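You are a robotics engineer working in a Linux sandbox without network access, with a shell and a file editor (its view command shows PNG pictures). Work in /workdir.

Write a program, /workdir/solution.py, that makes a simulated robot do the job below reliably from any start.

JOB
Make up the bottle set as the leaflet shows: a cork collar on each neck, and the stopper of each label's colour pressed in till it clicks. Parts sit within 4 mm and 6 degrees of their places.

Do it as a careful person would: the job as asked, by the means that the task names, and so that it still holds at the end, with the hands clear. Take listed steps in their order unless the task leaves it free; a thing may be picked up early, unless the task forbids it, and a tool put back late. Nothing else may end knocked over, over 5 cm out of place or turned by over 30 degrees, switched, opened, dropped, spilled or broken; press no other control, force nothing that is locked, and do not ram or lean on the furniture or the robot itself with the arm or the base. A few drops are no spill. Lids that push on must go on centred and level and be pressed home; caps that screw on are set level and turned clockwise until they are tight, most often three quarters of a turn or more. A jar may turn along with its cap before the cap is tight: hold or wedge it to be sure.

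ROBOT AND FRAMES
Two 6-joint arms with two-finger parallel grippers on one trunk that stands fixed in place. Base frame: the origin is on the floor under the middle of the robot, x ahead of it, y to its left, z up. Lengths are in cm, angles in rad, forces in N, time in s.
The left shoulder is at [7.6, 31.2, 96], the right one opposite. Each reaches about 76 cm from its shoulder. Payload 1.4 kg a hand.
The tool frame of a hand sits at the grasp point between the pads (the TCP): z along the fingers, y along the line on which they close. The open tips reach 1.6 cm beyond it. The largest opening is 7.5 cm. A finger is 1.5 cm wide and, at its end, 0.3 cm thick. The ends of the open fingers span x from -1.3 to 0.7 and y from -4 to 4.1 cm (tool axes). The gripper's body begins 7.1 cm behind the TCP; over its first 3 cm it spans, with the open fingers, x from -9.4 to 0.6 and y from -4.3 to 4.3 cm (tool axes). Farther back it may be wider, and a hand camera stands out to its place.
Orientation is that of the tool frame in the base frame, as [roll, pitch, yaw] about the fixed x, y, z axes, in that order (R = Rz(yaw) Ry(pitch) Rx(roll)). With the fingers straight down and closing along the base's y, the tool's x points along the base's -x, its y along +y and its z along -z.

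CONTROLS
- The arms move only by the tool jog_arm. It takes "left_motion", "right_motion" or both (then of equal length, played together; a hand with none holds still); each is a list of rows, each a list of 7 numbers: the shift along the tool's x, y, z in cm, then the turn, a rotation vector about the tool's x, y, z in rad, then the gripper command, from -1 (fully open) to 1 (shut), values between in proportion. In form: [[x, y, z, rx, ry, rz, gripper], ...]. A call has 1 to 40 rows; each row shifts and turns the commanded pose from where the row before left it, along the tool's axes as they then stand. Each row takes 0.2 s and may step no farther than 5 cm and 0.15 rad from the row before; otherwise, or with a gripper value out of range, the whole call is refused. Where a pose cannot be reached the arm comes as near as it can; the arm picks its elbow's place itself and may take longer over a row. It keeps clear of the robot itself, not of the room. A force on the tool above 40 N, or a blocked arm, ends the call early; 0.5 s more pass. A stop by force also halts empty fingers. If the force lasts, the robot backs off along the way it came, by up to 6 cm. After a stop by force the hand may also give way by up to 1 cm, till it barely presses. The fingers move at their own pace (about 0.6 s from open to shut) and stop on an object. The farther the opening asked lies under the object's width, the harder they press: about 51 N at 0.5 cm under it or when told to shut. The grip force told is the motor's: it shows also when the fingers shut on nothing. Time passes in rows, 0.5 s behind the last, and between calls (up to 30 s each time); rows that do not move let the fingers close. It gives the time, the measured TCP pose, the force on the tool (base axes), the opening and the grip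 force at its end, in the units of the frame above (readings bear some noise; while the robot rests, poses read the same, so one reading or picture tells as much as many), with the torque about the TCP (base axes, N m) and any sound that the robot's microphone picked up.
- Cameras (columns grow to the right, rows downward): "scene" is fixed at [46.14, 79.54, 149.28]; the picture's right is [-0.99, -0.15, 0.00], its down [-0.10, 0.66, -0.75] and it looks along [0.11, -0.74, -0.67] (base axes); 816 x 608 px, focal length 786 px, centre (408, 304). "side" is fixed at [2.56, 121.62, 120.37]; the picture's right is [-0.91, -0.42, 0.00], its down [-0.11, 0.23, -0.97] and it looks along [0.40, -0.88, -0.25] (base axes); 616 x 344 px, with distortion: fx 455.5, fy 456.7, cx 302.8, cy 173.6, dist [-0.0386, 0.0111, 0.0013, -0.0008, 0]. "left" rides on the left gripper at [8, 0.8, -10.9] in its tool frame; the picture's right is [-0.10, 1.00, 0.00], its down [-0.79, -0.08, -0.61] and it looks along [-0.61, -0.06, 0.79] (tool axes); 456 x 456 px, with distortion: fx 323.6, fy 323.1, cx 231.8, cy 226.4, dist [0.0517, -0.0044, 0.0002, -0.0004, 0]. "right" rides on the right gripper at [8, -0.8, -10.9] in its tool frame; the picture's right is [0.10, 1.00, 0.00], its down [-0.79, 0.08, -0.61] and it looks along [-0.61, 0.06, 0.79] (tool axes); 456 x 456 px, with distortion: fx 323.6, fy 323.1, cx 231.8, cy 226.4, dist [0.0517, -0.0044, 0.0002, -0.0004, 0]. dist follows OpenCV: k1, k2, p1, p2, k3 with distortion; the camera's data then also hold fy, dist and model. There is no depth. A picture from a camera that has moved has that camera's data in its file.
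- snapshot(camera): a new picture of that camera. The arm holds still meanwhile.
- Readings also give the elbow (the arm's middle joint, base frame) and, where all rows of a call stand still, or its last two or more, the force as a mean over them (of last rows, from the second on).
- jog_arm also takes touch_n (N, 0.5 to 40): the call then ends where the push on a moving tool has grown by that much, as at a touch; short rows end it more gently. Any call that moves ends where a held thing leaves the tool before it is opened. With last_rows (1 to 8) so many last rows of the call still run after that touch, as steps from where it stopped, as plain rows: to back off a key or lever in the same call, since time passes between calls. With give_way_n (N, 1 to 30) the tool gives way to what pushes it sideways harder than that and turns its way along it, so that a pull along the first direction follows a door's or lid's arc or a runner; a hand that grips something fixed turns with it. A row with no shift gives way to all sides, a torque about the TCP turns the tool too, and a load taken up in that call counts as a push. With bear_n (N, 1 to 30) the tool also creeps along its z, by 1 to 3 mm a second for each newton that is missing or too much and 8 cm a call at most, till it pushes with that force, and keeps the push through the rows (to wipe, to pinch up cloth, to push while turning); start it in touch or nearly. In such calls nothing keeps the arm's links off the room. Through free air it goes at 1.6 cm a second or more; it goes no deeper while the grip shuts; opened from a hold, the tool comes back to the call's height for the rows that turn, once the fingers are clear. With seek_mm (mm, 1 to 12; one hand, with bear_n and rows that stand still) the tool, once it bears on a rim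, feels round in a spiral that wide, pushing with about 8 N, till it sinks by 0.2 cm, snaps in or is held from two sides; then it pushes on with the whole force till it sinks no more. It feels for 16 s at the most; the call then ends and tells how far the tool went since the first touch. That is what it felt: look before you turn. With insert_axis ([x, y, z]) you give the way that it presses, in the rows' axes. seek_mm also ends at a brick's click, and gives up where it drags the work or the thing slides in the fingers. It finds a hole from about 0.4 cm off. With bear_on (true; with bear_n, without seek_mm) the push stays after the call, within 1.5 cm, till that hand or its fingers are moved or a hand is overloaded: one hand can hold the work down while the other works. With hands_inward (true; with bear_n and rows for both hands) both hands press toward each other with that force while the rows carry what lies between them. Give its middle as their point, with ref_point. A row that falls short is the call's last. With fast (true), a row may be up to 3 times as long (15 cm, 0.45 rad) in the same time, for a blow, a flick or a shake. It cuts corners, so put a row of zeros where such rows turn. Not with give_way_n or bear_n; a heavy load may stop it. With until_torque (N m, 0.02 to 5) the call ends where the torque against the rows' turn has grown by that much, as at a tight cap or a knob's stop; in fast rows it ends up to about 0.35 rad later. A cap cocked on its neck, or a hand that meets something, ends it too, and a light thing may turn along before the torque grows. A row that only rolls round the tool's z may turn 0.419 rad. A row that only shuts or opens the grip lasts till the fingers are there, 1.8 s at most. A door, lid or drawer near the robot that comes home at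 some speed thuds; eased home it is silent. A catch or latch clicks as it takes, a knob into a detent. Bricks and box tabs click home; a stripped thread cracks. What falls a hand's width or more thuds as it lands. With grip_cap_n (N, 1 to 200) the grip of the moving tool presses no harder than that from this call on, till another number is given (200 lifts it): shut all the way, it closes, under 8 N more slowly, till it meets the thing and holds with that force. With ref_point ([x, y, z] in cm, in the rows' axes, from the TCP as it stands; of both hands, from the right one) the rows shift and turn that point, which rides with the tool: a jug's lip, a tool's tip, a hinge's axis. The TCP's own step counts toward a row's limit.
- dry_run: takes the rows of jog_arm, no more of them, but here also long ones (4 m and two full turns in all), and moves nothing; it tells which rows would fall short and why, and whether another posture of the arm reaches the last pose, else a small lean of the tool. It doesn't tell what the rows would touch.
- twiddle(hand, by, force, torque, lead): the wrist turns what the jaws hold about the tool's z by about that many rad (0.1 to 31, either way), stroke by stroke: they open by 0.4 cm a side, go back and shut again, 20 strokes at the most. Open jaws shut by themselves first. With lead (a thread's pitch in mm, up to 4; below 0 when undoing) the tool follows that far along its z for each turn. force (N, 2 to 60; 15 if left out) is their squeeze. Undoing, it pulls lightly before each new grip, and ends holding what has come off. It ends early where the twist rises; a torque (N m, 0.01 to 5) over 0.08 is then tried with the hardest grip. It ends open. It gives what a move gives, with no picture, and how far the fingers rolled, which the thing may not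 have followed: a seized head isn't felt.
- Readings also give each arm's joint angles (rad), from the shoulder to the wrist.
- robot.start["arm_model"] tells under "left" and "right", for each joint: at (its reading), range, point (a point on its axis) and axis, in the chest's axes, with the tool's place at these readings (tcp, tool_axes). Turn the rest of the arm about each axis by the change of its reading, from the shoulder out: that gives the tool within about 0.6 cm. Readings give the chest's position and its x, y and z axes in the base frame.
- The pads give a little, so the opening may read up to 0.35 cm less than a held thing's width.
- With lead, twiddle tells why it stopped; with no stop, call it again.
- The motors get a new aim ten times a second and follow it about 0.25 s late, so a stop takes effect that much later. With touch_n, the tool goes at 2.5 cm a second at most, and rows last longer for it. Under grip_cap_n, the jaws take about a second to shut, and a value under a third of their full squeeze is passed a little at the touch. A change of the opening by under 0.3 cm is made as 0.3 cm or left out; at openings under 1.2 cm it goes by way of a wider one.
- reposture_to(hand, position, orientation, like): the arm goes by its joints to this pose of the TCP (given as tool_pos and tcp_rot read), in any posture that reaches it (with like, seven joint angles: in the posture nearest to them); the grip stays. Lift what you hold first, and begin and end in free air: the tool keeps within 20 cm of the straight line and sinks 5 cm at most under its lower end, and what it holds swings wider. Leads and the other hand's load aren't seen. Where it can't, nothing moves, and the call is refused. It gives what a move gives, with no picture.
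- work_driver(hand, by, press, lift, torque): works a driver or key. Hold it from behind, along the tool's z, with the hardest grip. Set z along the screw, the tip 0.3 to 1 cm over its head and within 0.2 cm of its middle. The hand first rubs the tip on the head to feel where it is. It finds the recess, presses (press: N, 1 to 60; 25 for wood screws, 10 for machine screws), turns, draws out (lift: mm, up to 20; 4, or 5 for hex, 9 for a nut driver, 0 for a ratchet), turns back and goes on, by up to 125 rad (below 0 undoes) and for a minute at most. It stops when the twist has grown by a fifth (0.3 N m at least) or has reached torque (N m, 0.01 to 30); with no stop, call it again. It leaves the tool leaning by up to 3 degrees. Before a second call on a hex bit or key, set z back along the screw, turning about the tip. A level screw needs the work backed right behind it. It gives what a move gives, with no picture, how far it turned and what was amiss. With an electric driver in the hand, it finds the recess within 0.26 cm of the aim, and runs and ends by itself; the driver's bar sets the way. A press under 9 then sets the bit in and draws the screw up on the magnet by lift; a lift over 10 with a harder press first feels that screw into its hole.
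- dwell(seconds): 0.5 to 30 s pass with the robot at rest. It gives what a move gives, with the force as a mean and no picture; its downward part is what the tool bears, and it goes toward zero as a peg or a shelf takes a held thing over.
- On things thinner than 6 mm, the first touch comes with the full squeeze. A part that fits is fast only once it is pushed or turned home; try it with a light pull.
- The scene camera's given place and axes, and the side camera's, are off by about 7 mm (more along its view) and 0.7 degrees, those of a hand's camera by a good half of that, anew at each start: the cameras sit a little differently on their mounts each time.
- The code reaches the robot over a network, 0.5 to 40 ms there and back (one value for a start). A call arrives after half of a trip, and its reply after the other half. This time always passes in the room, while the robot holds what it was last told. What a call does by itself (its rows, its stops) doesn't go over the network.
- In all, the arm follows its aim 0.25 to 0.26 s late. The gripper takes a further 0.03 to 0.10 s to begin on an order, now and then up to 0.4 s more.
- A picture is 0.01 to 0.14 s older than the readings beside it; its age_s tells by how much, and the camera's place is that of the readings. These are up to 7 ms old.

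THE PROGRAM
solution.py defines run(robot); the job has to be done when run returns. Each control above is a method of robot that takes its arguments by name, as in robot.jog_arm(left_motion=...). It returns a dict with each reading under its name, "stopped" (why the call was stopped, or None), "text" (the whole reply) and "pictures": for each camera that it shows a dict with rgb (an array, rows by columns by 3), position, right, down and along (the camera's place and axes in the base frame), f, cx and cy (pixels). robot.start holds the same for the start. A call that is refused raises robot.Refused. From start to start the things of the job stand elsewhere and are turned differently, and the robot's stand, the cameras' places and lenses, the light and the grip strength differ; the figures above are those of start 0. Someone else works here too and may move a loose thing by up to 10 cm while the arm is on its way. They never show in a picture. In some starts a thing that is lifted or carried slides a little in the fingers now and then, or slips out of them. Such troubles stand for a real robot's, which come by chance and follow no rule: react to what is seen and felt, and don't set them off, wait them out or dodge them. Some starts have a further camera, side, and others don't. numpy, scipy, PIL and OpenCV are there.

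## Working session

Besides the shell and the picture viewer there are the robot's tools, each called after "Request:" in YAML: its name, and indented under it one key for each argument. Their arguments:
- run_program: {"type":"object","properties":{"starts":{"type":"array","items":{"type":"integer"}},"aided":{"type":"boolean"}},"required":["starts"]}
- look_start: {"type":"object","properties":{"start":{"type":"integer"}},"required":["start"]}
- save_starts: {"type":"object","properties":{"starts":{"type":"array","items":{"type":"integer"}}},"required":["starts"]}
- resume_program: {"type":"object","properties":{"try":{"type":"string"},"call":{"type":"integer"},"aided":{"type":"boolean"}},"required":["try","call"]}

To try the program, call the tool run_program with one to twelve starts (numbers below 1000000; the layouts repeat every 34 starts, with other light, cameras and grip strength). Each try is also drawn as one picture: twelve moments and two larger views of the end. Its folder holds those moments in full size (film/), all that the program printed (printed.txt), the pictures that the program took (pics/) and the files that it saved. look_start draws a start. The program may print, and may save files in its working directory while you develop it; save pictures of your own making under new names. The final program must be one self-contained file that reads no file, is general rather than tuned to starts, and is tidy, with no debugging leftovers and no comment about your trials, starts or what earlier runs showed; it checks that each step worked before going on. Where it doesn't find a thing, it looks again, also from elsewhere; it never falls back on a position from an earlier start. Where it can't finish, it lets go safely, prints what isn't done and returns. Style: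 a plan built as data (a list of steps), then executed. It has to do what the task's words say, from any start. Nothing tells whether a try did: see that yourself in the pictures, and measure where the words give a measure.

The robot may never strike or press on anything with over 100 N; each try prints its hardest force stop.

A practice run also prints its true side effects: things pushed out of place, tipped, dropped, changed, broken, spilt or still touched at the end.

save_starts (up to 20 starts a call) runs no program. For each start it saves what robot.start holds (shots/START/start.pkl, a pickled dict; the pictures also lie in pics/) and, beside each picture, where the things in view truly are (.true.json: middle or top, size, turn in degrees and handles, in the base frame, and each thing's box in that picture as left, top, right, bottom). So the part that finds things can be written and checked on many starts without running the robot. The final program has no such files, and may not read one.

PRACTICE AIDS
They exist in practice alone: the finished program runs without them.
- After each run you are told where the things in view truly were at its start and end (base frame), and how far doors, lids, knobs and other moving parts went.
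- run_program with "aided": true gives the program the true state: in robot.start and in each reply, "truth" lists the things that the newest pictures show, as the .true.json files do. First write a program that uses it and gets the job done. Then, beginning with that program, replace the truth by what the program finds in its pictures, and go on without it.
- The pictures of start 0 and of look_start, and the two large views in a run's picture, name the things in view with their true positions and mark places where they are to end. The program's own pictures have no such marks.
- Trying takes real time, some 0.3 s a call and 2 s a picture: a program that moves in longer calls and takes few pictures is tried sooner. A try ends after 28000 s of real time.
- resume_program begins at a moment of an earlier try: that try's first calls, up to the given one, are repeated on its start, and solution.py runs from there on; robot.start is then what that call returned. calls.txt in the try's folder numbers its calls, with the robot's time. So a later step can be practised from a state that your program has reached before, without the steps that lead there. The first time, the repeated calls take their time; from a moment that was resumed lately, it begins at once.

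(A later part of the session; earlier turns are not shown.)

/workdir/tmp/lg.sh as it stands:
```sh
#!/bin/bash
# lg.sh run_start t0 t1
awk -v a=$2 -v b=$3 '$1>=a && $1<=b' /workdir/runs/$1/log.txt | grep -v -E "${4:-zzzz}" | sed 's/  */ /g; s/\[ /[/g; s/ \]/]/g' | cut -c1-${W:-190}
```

Request:
run_program:
  starts: [0,27,34,61,3,17,24,25]
  aided: true

```text
start 0: the program ran to its end; ended at 675 s after 465 calls; force stops 0; side effects: none; picture: runs/021_start0/film.png
truly, at the start (base frame, cm): bottle stand middle [56.3, 14.0, 75.5], turned -88.0 degrees; green trial bottle middle [66.7, 22.0, 79.6], turned 125.0 degrees; cork neck collar middle [55.6, -28.6, 74.6], turned 179.0 degrees; brown trial bottle middle [46.9, 16.1, 79.6], turned -170.0 degrees; cork neck collar middle [73.4, -11.8, 74.6], turned -84.0 degrees; blue trial bottle middle [61.5, 38.7, 79.6], turned -123.0 degrees; cork neck collar middle [49.2, -18.5, 74.6], turned 67.0 degrees; clear trial bottle middle [47.9, 25.0, 79.6], turned 96.0 degrees; cork neck collar middle [41.1, -24.0, 74.6], turned -106.0 degrees; red trial stopper middle [43.3, 8.3, 75.7], turned -38.0 degrees; black trial stopper middle [65.6, 12.9, 75.7], turned 120.0 degrees; white trial stopper middle [67.2, -25.4, 75.7], turned -17.0 degrees; yellow trial stopper middle [41.1, -13.4, 75.7], turned 167.0 degrees
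truly, at the end (base frame, cm): bottle stand middle [56.3, 14.0, 75.5], turned -88.0 degrees; green trial bottle middle [55.8, 25.3, 80.4], turned 128.0 degrees; cork neck collar middle [56.9, 2.6, 83.2], turned -149.0 degrees; brown trial bottle middle [56.2, 17.8, 80.4], turned -148.0 degrees; cork neck collar middle [55.9, 25.3, 83.2], turned 107.0 degrees; blue trial bottle middle [56.5, 10.2, 80.4], turned -172.0 degrees; cork neck collar middle [56.3, 17.7, 83.2], turned 99.0 degrees; clear trial bottle middle [56.8, 2.6, 80.4], turned 79.0 degrees; cork neck collar middle [56.6, 10.2, 83.2], turned -62.0 degrees; red trial stopper middle [55.8, 25.3, 85.8], turned -16.0 degrees; black trial stopper middle [56.2, 17.8, 85.8], turned 113.0 degrees; white trial stopper middle [56.5, 10.2, 85.8], turned 24.0 degrees; yellow trial stopper middle [56.8, 2.6, 85.8], turned 160.0 degrees
end t=675 looks=99 cpu=111

start 27: the program did not end by itself; ended at 7716 s after 987 calls; force stops 0; side effects: trial collar1 is still touched; picture: runs/021_start27/film.png
truly, at the start (base frame, cm): bottle stand middle [57.1, -0.5, 75.5], turned -90.0 degrees; green trial bottle middle [65.7, 9.5, 79.6], turned 6.0 degrees; cork neck collar middle [42.1, -17.3, 74.6], turned 83.0 degrees; brown trial bottle middle [47.1, 9.5, 79.6], turned 99.0 degrees; cork neck collar middle [70.7, -49.4, 74.6], turned 140.0 degrees; blue trial bottle middle [45.3, 21.9, 79.6], turned -63.0 degrees; cork neck collar middle [44.0, -10.3, 74.6], turned -15.0 degrees; clear trial bottle middle [57.6, 32.0, 79.6], turned -65.0 degrees; cork neck collar middle [44.2, -37.3, 74.6], turned 16.0 degrees; red trial stopper middle [45.5, 2.4, 75.7], turned -164.0 degrees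; black trial stopper middle [55.1, -37.3, 75.7], turned 83.0 degrees; white trial stopper middle [50.5, -46.8, 75.7], turned -152.0 degrees; yellow trial stopper middle [72.2, -3.2, 75.7], turned -1.0 degrees; stopper holder middle [55.0, -28.5, 75.2], turned -90.0 degrees
truly, at the end (base frame, cm): bottle stand middle [57.2, -0.5, 75.5], turned -90.0 degrees; green trial bottle middle [57.1, 10.8, 80.4], turned 17.0 degrees; cork neck collar middle [57.3, 3.2, 83.2], turned 125.0 degrees; brown trial bottle middle [57.2, 3.2, 80.4], turned 79.0 degrees; cork neck collar middle [43.1, -8.2, 102.5], turned 157.0 degrees; blue trial bottle middle [57.2, -4.4, 80.4], turned -72.0 degrees; cork neck collar middle [57.2, 10.7, 83.2], turned 5.0 degrees; clear trial bottle middle [57.3, -11.9, 80.4], turned -107.0 degrees; cork neck collar middle [44.2, -37.3, 74.6], turned 16.0 degrees; red trial stopper middle [57.1, 10.8, 85.8], turned -154.0 degrees; black trial stopper middle [55.1, -37.3, 75.7], turned 83.0 degrees; white trial stopper middle [50.5, -46.8, 75.7], turned -152.0 degrees; yellow trial stopper middle [77.5, -3.6, 75.4], turned 117.0 degrees; stopper holder middle [55.0, -28.5, 75.2], turned -90.0 degrees
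and has a way for the yellow stopper
6061 no hand has a way for the yellow stopper
6064 no hand has a way for the yellow stopper
6066 no hand has a way for the cork collar
6099 no hand has a way for the cork collar
6131 no hand has a way for the cork collar
6163 no hand has a way for the cork collar
6196 no hand has a way for the cork collar
6228 no hand has a way for the cork collar
6260 no hand has a way for the cork collar
6292 no hand has a way for the cork collar
6325 no hand has a way for the cork collar
6357 no hand has a way for the cork collar
6389 no hand has a way for the cork collar
6422 no hand has a way for the cork collar
6454 no hand has a way for the cork collar
6486 no hand has a way for the cork collar
6518 no hand has a way for the cork collar
6551 no hand has a way for the cork collar
6583 no hand has a way for the cork collar
6615 no hand has a way for the cork collar
6648 no hand has a way for the cork collar
6680 no hand has a way for the cork collar
6712 no hand has a way for the cork collar
6745 no hand has a way for the cork collar
6777 no hand has a way for the cork collar
6809 no hand has a way for the cork collar
6842 no hand has a way for the cork collar
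6874 no hand has a way for the cork collar
6906 no hand has a way for the cork collar
6938 no hand has a way for the cork collar
6971 no hand has a way for the cork collar
6974 no hand has a way for the cork collar
6976 no hand has a way for the cork collar
6979 no hand has a way for the black stopper
6982 no hand has a way for the black stopper
6986 no hand has a way for the black stopper
7038 no hand has a way for the cork collar
7070 no hand has a way for the cork collar
7102 no hand has a way for the cork collar
7135 no hand has a way for the cork collar
7167 no hand has a way for the cork collar
7199 no hand has a way for the cork collar
7232 no hand has a way for the cork collar
7264 no hand has a way for the cork collar
7296 no hand has a way for the cork collar
7328 no hand has a way for the cork collar
7361 no hand has a way for the cork collar
7393 no hand has a way for the cork collar
7425 no hand has a way for the cork collar
7458 no hand has a way for the cork collar
7490 no hand has a way for the cork collar
7522 no hand has a way for the cork collar
7555 no hand has a way for the cork collar
7587 no hand has a way for the cork collar
7619 no hand has a way for the cork collar
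7652 no hand has a way for the cork collar
7684 no hand has a way for the cork collar

start 34: the program ran to its end; ended at 700 s after 458 calls; force stops 0; side effects: none; picture: runs/021_start34/film.png
truly, at the start (base frame, cm): bottle stand middle [56.3, 14.0, 75.5], turned -88.0 degrees; green trial bottle middle [66.7, 22.0, 79.6], turned 125.0 degrees; cork neck collar middle [55.6, -28.6, 74.6], turned 179.0 degrees; brown trial bottle middle [46.9, 16.1, 79.6], turned -170.0 degrees; cork neck collar middle [73.4, -11.8, 74.6], turned -84.0 degrees; blue trial bottle middle [61.5, 38.7, 79.6], turned -123.0 degrees; cork neck collar middle [49.2, -18.5, 74.6], turned 67.0 degrees; clear trial bottle middle [47.9, 25.0, 79.6], turned 96.0 degrees; cork neck collar middle [41.1, -24.0, 74.6], turned -106.0 degrees; red trial stopper middle [43.3, 8.3, 75.7], turned -38.0 degrees; black trial stopper middle [65.6, 12.9, 75.7], turned 120.0 degrees; white trial stopper middle [67.2, -25.4, 75.7], turned -17.0 degrees; yellow trial stopper middle [41.1, -13.4, 75.7], turned 167.0 degrees; stopper holder middle [55.0, -8.5, 75.2], turned -90.0 degrees
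truly, at the end (base frame, cm): bottle stand middle [56.3, 14.0, 75.5], turned -88.0 degrees; green trial bottle middle [55.8, 25.4, 80.4], turned 128.0 degrees; cork neck collar middle [56.8, 2.6, 83.2], turned -149.0 degrees; brown trial bottle middle [56.1, 17.8, 80.4], turned -148.0 degrees; cork neck collar middle [55.8, 25.3, 83.2], turned -176.0 degrees; blue trial bottle middle [56.5, 10.2, 80.4], turned -173.0 degrees; cork neck collar middle [56.2, 17.7, 83.2], turned 99.0 degrees; clear trial bottle middle [56.8, 2.6, 80.4], turned 77.0 degrees; cork neck collar middle [56.6, 10.2, 83.2], turned -64.0 degrees; red trial stopper middle [55.8, 25.4, 85.8], turned -15.0 degrees; black trial stopper middle [56.1, 17.8, 85.8], turned 113.0 degrees; white trial stopper middle [56.5, 10.2, 85.8], turned 25.0 degrees; yellow trial stopper middle [56.8, 2.6, 85.8], turned 160.0 degrees
455 the cork collar is not where it was
end t=700 looks=96 cpu=130

start 61: the program ran to its end; ended at 809 s after 574 calls; force stops 0; side effects: none; picture: runs/021_start61/film.png
truly, at the start (base frame, cm): bottle stand middle [57.1, -0.5, 75.5], turned -90.0 degrees; green trial bottle middle [65.7, 9.5, 79.6], turned 6.0 degrees; cork neck collar middle [42.1, -17.3, 74.6], turned 83.0 degrees; brown trial bottle middle [47.1, 9.5, 79.6], turned 99.0 degrees; cork neck collar middle [70.7, -49.4, 74.6], turned 140.0 degrees; blue trial bottle middle [45.3, 21.9, 79.6], turned -63.0 degrees; cork neck collar middle [44.0, -10.3, 74.6], turned -15.0 degrees; clear trial bottle middle [57.6, 32.0, 79.6], turned -65.0 degrees; cork neck collar middle [44.2, -37.3, 74.6], turned 16.0 degrees; red trial stopper middle [45.5, 2.4, 75.7], turned -164.0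 degrees; black trial stopper middle [55.1, -37.3, 75.7], turned 83.0 degrees; white trial stopper middle [50.5, -46.8, 75.7], turned -152.0 degrees; yellow trial stopper middle [72.2, -3.2, 75.7], turned -1.0 degrees; stopper holder middle [55.0, -28.5, 75.2], turned -90.0 degrees
truly, at the end (base frame, cm): bottle stand middle [57.1, -0.5, 75.5], turned -90.0 degrees; green trial bottle middle [57.1, 10.8, 80.4], turned 15.0 degrees; cork neck collar middle [57.2, 3.2, 83.2], turned 104.0 degrees; brown trial bottle middle [57.1, 3.2, 80.4], turned 89.0 degrees; cork neck collar middle [57.3, -11.9, 83.2], turned 81.0 degrees; blue trial bottle middle [57.2, -4.4, 80.4], turned -83.0 degrees; cork neck collar middle [57.1, 10.7, 83.2], turned 5.0 degrees; clear trial bottle middle [57.2, -11.9, 80.4], turned -105.0 degrees; cork neck collar middle [57.3, -4.4, 83.2], turned 56.0 degrees; red trial stopper middle [57.1, 10.8, 85.8], turned -163.0 degrees; black trial stopper middle [57.1, 3.2, 85.8], turned 124.0 degrees; white trial stopper middle [57.2, -4.4, 85.8], turned -103.0 degrees; yellow trial stopper middle [78.0, -3.3, 75.4], turned 150.0 degrees
104 the fingers did not close on the yellow stopper
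113 no hand has a way for the yellow stopper
117 no hand has a way for the yellow stopper
122 no hand has a way for the yellow stopper
126 no hand has a way for the yellow stopper
129 no hand has a way for the yellow stopper
134 no hand has a way for the yellow stopper
137 no hand has a way for the yellow stopper
140 no hand has a way for the yellow stopper
145 no hand has a way for the yellow stopper
148 no hand has a way for the yellow stopper
151 no hand has a way for the yellow stopper
311 no hand has a way for the yellow stopper
315 no hand has a way for the yellow stopper
318 no hand has a way for the yellow stopper
323 no hand has a way for the yellow stopper
327 no hand has a way for the yellow stopper
330 no hand has a way for the yellow stopper
334 no hand has a way for the yellow stopper
338 no hand has a way for the yellow stopper
341 no hand has a way for the yellow stopper
369 the hand did not get down to the cork collar
409 the red stopper is not where it was
598 no hand has a way for the yellow stopper
601 no hand has a way for the yellow stopper
604 no hand has a way for the yellow stopper
609 no hand has a way for the yellow stopper
612 no hand has a way for the yellow stopper
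615 no hand has a way for the yellow stopper
620 no hand has a way for the yellow stopper
623 no hand has a way for the yellow stopper
626 no hand has a way for the yellow stopper
629 no hand has a way for the yellow stopper
632 no hand has a way for the yellow stopper
635 no hand has a way for the yellow stopper
764 no hand has a way for the yellow stopper
767 no hand has a way for the yellow stopper
770 no hand has a way for the yellow stopper
773 no hand has a way for the yellow stopper
776 no hand has a way for the yellow stopper
779 no hand has a way for the yellow stopper
784 no hand has a way for the yellow stopper
787 no hand has a way for the yellow stopper
790 no hand has a way for the yellow stopper
793 no hand has a way for the yellow stopper
796 no hand has a way for the yellow stopper
799 no hand has a way for the yellow stopper
809 press the yellow stopper into the clear bottle
end t=809 looks=101 cpu=131

start 3: the program ran to its end; ended at 606 s after 441 calls; force stops 0; side effects: none; picture: runs/021_start3/film.png
truly, at the start (base frame, cm): bottle stand middle [48.7, 18.8, 75.5], turned -87.0 degrees; green trial bottle middle [37.4, 24.3, 79.6], turned -56.0 degrees; cork neck collar middle [67.0, 17.7, 74.6], turned 47.0 degrees; brown trial bottle middle [39.1, 40.1, 79.6], turned -68.0 degrees; cork neck collar middle [45.0, -27.5, 74.6], turned -94.0 degrees; blue trial bottle middle [59.6, 16.2, 79.6], turned 130.0 degrees; cork neck collar middle [72.4, -24.9, 74.6], turned 32.0 degrees; clear trial bottle middle [40.3, 51.9, 79.6], turned -150.0 degrees; cork neck collar middle [68.5, -12.3, 74.6], turned 49.0 degrees; red trial stopper middle [45.0, -15.6, 75.7], turned 69.0 degrees; black trial stopper middle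 [51.3, -18.6, 75.7], turned -74.0 degrees; white trial stopper middle [67.7, -5.7, 75.7], turned 162.0 degrees; yellow trial stopper middle [36.5, 10.4, 75.7], turned -173.0 degrees; stopper holder middle [50.0, -3.5, 75.2], turned -90.0 degrees
truly, at the end (base frame, cm): bottle stand middle [48.8, 18.8, 75.5], turned -87.0 degrees; green trial bottle middle [48.2, 30.2, 80.4], turned -43.0 degrees; cork neck collar middle [48.3, 30.2, 83.2], turned 77.0 degrees; brown trial bottle middle [48.6, 22.6, 80.4], turned -84.0 degrees; cork neck collar middle [49.3, 7.5, 83.2], turned -52.0 degrees; blue trial bottle middle [49.0, 15.1, 80.4], turned 93.0 degrees; cork neck collar middle [49.0, 15.0, 83.2], turned 71.0 degrees; clear trial bottle middle [49.3, 7.5, 80.4], turned 152.0 degrees; cork neck collar middle [48.6, 22.6, 83.2], turned 73.0 degrees; red trial stopper middle [48.2, 30.2, 85.8], turned 122.0 degrees; black trial stopper middle [48.6, 22.6, 85.8], turned -31.0 degrees; white trial stopper middle [49.0, 15.1, 85.8], turned -138.0 degrees; yellow trial stopper middle [49.3, 7.5, 85.8], turned -170.0 degrees
end t=606 looks=94 cpu=87

start 17: the program ran to its end; ended at 616 s after 450 calls; force stops 0; side effects: none; picture: runs/021_start17/film.png
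truly, at the start (base frame, cm): bottle stand middle [61.0, 24.4, 75.5], turned 78.0 degrees; green trial bottle middle [39.3, 29.2, 79.6], turned 33.0 degrees; cork neck collar middle [50.7, -13.4, 74.6], turned 84.0 degrees; brown trial bottle middle [42.7, 43.2, 79.6], turned 101.0 degrees; cork neck collar middle [62.8, -27.9, 74.6], turned 17.0 degrees; blue trial bottle middle [53.0, 46.9, 79.6], turned -63.0 degrees; cork neck collar middle [37.3, -27.0, 74.6], turned 130.0 degrees; clear trial bottle middle [48.1, 24.6, 79.6], turned -59.0 degrees; cork neck collar middle [38.2, 6.0, 74.6], turned 166.0 degrees; red trial stopper middle [69.4, -3.9, 75.7], turned 126.0 degrees; black trial stopper middle [38.0, -13.4, 75.7], turned -161.0 degrees; white trial stopper middle [39.0, 18.9, 75.7], turned 89.0 degrees; yellow trial stopper middle [47.6, 12.4, 75.7], turned 139.0 degrees; stopper holder middle [50.0, -3.5, 75.2], turned -90.0 degrees
truly, at the end (base frame, cm): bottle stand middle [61.0, 24.4, 75.5], turned 79.0 degrees; green trial bottle middle [58.8, 13.1, 80.4], turned 11.0 degrees; cork neck collar middle [61.8, 28.1, 83.2], turned 133.0 degrees; brown trial bottle middle [60.2, 20.7, 80.4], turned 67.0 degrees; cork neck collar middle [58.9, 13.1, 83.2], turned 64.0 degrees; blue trial bottle middle [61.8, 28.0, 80.4], turned -84.0 degrees; cork neck collar middle [60.2, 20.8, 83.2], turned -174.0 degrees; clear trial bottle middle [63.3, 35.5, 80.4], turned -37.0 degrees; cork neck collar middle [63.3, 35.6, 83.2], turned -146.0 degrees; red trial stopper middle [58.8, 13.1, 85.8], turned 133.0 degrees; black trial stopper middle [60.2, 20.7, 85.8], turned -112.0 degrees; white trial stopper middle [61.8, 28.0, 85.8], turned 108.0 degrees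; yellow trial stopper middle [63.3, 35.5, 85.8], turned 170.0 degrees
end t=616 looks=94 cpu=71

start 24: the program ran to its end; ended at 564 s after 417 calls; force stops 0; side effects: none; picture: runs/021_start24/film.png
truly, at the start (base frame, cm): bottle stand middle [43.1, 22.6, 75.5], turned -92.0 degrees; green trial bottle middle [27.8, 26.4, 79.6], turned 50.0 degrees; cork neck collar middle [28.0, -13.6, 74.6], turned 30.0 degrees; brown trial bottle middle [59.3, 16.9, 79.6], turned -82.0 degrees; cork neck collar middle [45.9, -16.7, 74.6], turned 110.0 degrees; blue trial bottle middle [53.8, 23.7, 79.6], turned 154.0 degrees; cork neck collar middle [29.2, 4.5, 74.6], turned 2.0 degrees; clear trial bottle middle [39.1, 44.4, 79.6], turned -132.0 degrees; cork neck collar middle [58.1, 3.1, 74.6], turned -163.0 degrees; red trial stopper middle [38.3, -30.6, 75.7], turned 119.0 degrees; black trial stopper middle [29.5, -21.5, 75.7], turned -171.0 degrees; white trial stopper middle [53.0, -14.4, 75.7], turned -16.0 degrees; yellow trial stopper middle [50.4, 2.9, 75.7], turned 0.0 degrees; stopper holder middle [40.0, -3.5, 75.2], turned -90.0 degrees; leaflet middle [74.3, 18.0, 87.3], turned -89.0 degrees
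truly, at the end (base frame, cm): bottle stand middle [43.1, 22.6, 75.5], turned -92.0 degrees; green trial bottle middle [43.6, 34.0, 80.4], turned 72.0 degrees; cork neck collar middle [42.9, 18.7, 83.2], turned 88.0 degrees; brown trial bottle middle [43.2, 26.3, 80.4], turned -74.0 degrees; cork neck collar middle [42.5, 11.3, 83.2], turned 138.0 degrees; blue trial bottle middle [42.9, 18.8, 80.4], turned 162.0 degrees; cork neck collar middle [43.7, 34.0, 83.2], turned 76.0 degrees; clear trial bottle middle [42.6, 11.3, 80.4], turned 173.0 degrees; cork neck collar middle [43.2, 26.2, 83.2], turned -164.0 degrees; red trial stopper middle [43.6, 34.0, 85.8], turned -164.0 degrees; black trial stopper middle [43.2, 26.3, 85.8], turned -114.0 degrees; white trial stopper middle [42.9, 18.8, 85.8], turned 22.0 degrees; yellow trial stopper middle [42.6, 11.3, 85.8], turned 48.0 degrees
end t=564 looks=84 cpu=64

start 25: the program ran to its end; ended at 538 s after 396 calls; force stops 0; side effects: none; picture: runs/021_start25/film.png
truly, at the start (base frame, cm): bottle stand middle [47.8, 17.6, 75.5], turned 96.0 degrees; green trial bottle middle [59.3, 41.6, 79.6], turned 36.0 degrees; cork neck collar middle [33.4, 1.5, 74.6], turned 147.0 degrees; brown trial bottle middle [58.8, 21.0, 79.6], turned -154.0 degrees; cork neck collar middle [60.7, -18.0, 74.6], turned 168.0 degrees; blue trial bottle middle [31.6, 20.7, 79.6], turned 7.0 degrees; cork neck collar middle [57.5, 3.5, 74.6], turned -15.0 degrees; clear trial bottle middle [31.9, 37.8, 79.6], turned 153.0 degrees; cork neck collar middle [54.9, -28.6, 74.6], turned -94.0 degrees; red trial stopper middle [44.4, -19.0, 75.7], turned -152.0 degrees; black trial stopper middle [42.1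, -31.8, 75.7], turned 128.0 degrees; white trial stopper middle [67.0, -26.1, 75.7], turned -101.0 degrees; yellow trial stopper middle [36.2, 13.4, 75.7], turned -105.0 degrees; stopper holder middle [45.0, -8.5, 75.2], turned -90.0 degrees
truly, at the end (base frame, cm): bottle stand middle [47.8, 17.6, 75.5], turned 96.0 degrees; green trial bottle middle [48.9, 6.3, 80.4], turned 2.0 degrees; cork neck collar middle [47.4, 21.3, 83.2], turned -178.0 degrees; brown trial bottle middle [48.1, 13.8, 80.4], turned 162.0 degrees; cork neck collar middle [48.1, 13.8, 83.2], turned -155.0 degrees; blue trial bottle middle [47.4, 21.4, 80.4], turned 44.0 degrees; cork neck collar middle [46.7, 29.0, 83.2], turned -28.0 degrees; clear trial bottle middle [46.6, 29.0, 80.4], turned 140.0 degrees; cork neck collar middle [48.9, 6.4, 83.2], turned -58.0 degrees; red trial stopper middle [48.9, 6.3, 85.8], turned -136.0 degrees; black trial stopper middle [48.1, 13.8, 85.8], turned 177.0 degrees; white trial stopper middle [47.4, 21.4, 85.8], turned -45.0 degrees; yellow trial stopper middle [46.6, 29.0, 85.8], turned -79.0 degrees
end t=538 looks=81 cpu=67
```

```bash
cd /workdir; W=180 tmp/lg.sh 021_start61 78 114; echo; grep -n "yellow" runs/021_start27/log.txt | grep -v "look\|SURVEY" | head -4 | cut -c1-200; n=$(grep -n "no hand has a way for the cork" runs/021_start27/log.txt | head -1 | cut -d: -f1); sed -n "$((n-12)),${n}p" runs/021_start27/log.txt | sed 's/  */ /g' | cut -c1-190
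```

```text
 78.8 set_opening off F [0.9 -1.3 -0.7] c-q [1 -1 -4 2 -1 -1] arg 6.3 w 6.32
 81.6 glide err [-0.13 0.23 0.05] 0.1deg F [-1. 1.4 -3.3]
 81.6 DOUBT -1 [-0.03 0.62 1.48 1.08 0.88 1.55]
 81.6 look 11 right stand:0.86 redS:0.52 C0:0.73 C1:0.73 C3:0.13 NEW C3[45.96 -5.05 76.05]tilt90
 81.6 VISIT bring the yellow stopper nearer right take pitch 58 cost 3.4 open 4.1 ahead 0.9 lean -20 at [72.18 -3.51 74.] q [0.29 1.41 0.69 0.07 1.08 -0.68] cpu 31
 94.8 look 12 right greenB:0.81 clearB:0.75 
 97.7 glide err [0.09 -0. 0.21] 0.2deg F [-12.8 -5.1 4.4]
 97.7 look 13 right greenB:0.74 clearB:0.63 yellowS:0.68 
 99.2 glide err [0.19 -0.03 0.33] 0.4deg F [-9.9 -3.9 3.8]
 100.3 glide err [-0.19 -0.11 -0.48] 0.3deg F [3. -1.3 1.3]
 101.4 glide err [0.03 0.07 0.09] 0.1deg F [-13.7 -4.7 3.1]
 103.0 set_opening off F [-5.6 -2. 2.3] c-q [8 25 -12 13 -6 -10] arg 0 w 0.0
 104.3 set_opening off F [-6.3 -3.1 2.9] c-q [7 27 -16 17 -10 -9] arg 4.12 w 4.1
 104.3 PRINT bring the yellow stopper nearer: the fingers did not close on the yellow stopper
 105.4 set_opening off F [0.1 -0.2 0.2] c-q [-5 4 4 7 -9 7] arg 7.5 w 7.51
 106.5 set_opening off F [-7.1 -3. 2.1] c-q [7 24 -10 11 -6 -7] arg 4.12 w 4.1
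 109.3 glide err [-0. 0.36 -0.15] 0.6deg F [9.2 1.9 -0.7]
 113.4 look 14 right stand:0.94 holder:0.90 greenB:0.85 brownB:0.88 clearB:0.78 redS:0.66 yellowS:0.04 C3:0.67 NEW yellowS[77.97 -3.62 75.37]tilt71
 113.4 PRINT bring the yellow stopper nearer: no hand has a way for the yellow stopper

30:  91.3 VISIT bring the yellow stopper nearer right take pitch 57 cost 3.7 open 4.1 ahead 0.9 lean -20 at [72.04 -3.34 74.  ] q [ 0.29  1.42  0.65  0.11  1.09 -0.69] cpu 35
35: 107.4 PRINT bring the yellow stopper nearer: the yellow stopper is not to be seen
40: 119.0 VISIT bring the yellow stopper nearer right take pitch 57 cost 3.9 open 4.1 ahead 0.9 lean -20 at [72.23 -3.34 74.  ] q [ 0.29  1.44  0.62  0.12  1.09 -0.69] cpu 40
47: 135.1 PRINT bring the yellow stopper nearer: the right arm stopped: stopped in row 2 (right hand): the held thing left the tool; the commanded pose is now the measured one
 554.3 look 68 right C0:0.63 blueB:0.75 clearB:0.58 yellowS:0.74 
 554.3 hold [ 0.64 -0.02 -0.32] pitch 52.5 w 3.96
 557.8 line_up off [-0.32 0.4 4.16] F [-1.2 -1.7 -0.6] c-q [ 6 -2 -2 -1 -2 -1] w 3.96
 557.8 miss [0.03 0.08]
 559.7 sink off [-0.26 0.52 3.37] F [-6.6 -3.5 3.7] c-q [ 4 38 -1 13 -5 2] w 3.96
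 561.1 lean_to off [-0.36 0.67 3.3 ] F [-4.8 -2.6 6.4] c-q [ 3 50 10 45 -13 2] w 3.96
 562.4 lean_to off [-0.31 0.74 3.39] F [-1.5 -1.1 -0.4] c-q [ 1 -1 2 -3 -3 -2] w 3.96
 562.4 DOUBT -1 [ 0.41 0.64 1.67 -0.07 1.88 0.27]
 562.4 PRINT put a collar on the clear bottle: the cork collar does not find its way in
 563.6 set_opening off F [ 0.6 1.4 -0.3] c-q [-2 -4 3 6 0 5] arg 6.4 w 6.4
 564.7 set_opening off [-0.34 0.75 3.41] F [-0.7 -1.6 0.1] c-q [ 1 0 0 0 -4 -1] arg 0 w 3.96
 566.3 glide err [ 0.21 -0.01 0.01] 0.4deg F [ 6.5 1.3 -0.7]
 566.3 PRINT put a collar on the clear bottle: no hand has a way for the cork collar
```

```bash
cd /workdir; wc -l src/*.py; cat build.sh; ls; ls runs 2>/dev/null | tail
```

```text
  145 src/1_geometry.py
  171 src/2_shapes.py
  140 src/3_belief.py
  255 src/4_tracking.py
  143 src/5_finding.py
  229 src/6_arm.py
  233 src/7_planning.py
  160 src/8_scene.py
  413 src/9_job.py
 1889 total
#!/bin/bash
cd /workdir; cat src/[0-9]_*.py "$@" > solution.py; python3 -m py_compile solution.py && wc -l solution.py
__pycache__
build.sh
exp
pics
runs
shots
solution.py
src
start0
tmp
020_start6
020_start7
021_start0
021_start17
021_start24
021_start25
021_start27
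021_start3
021_start34
021_start61
```

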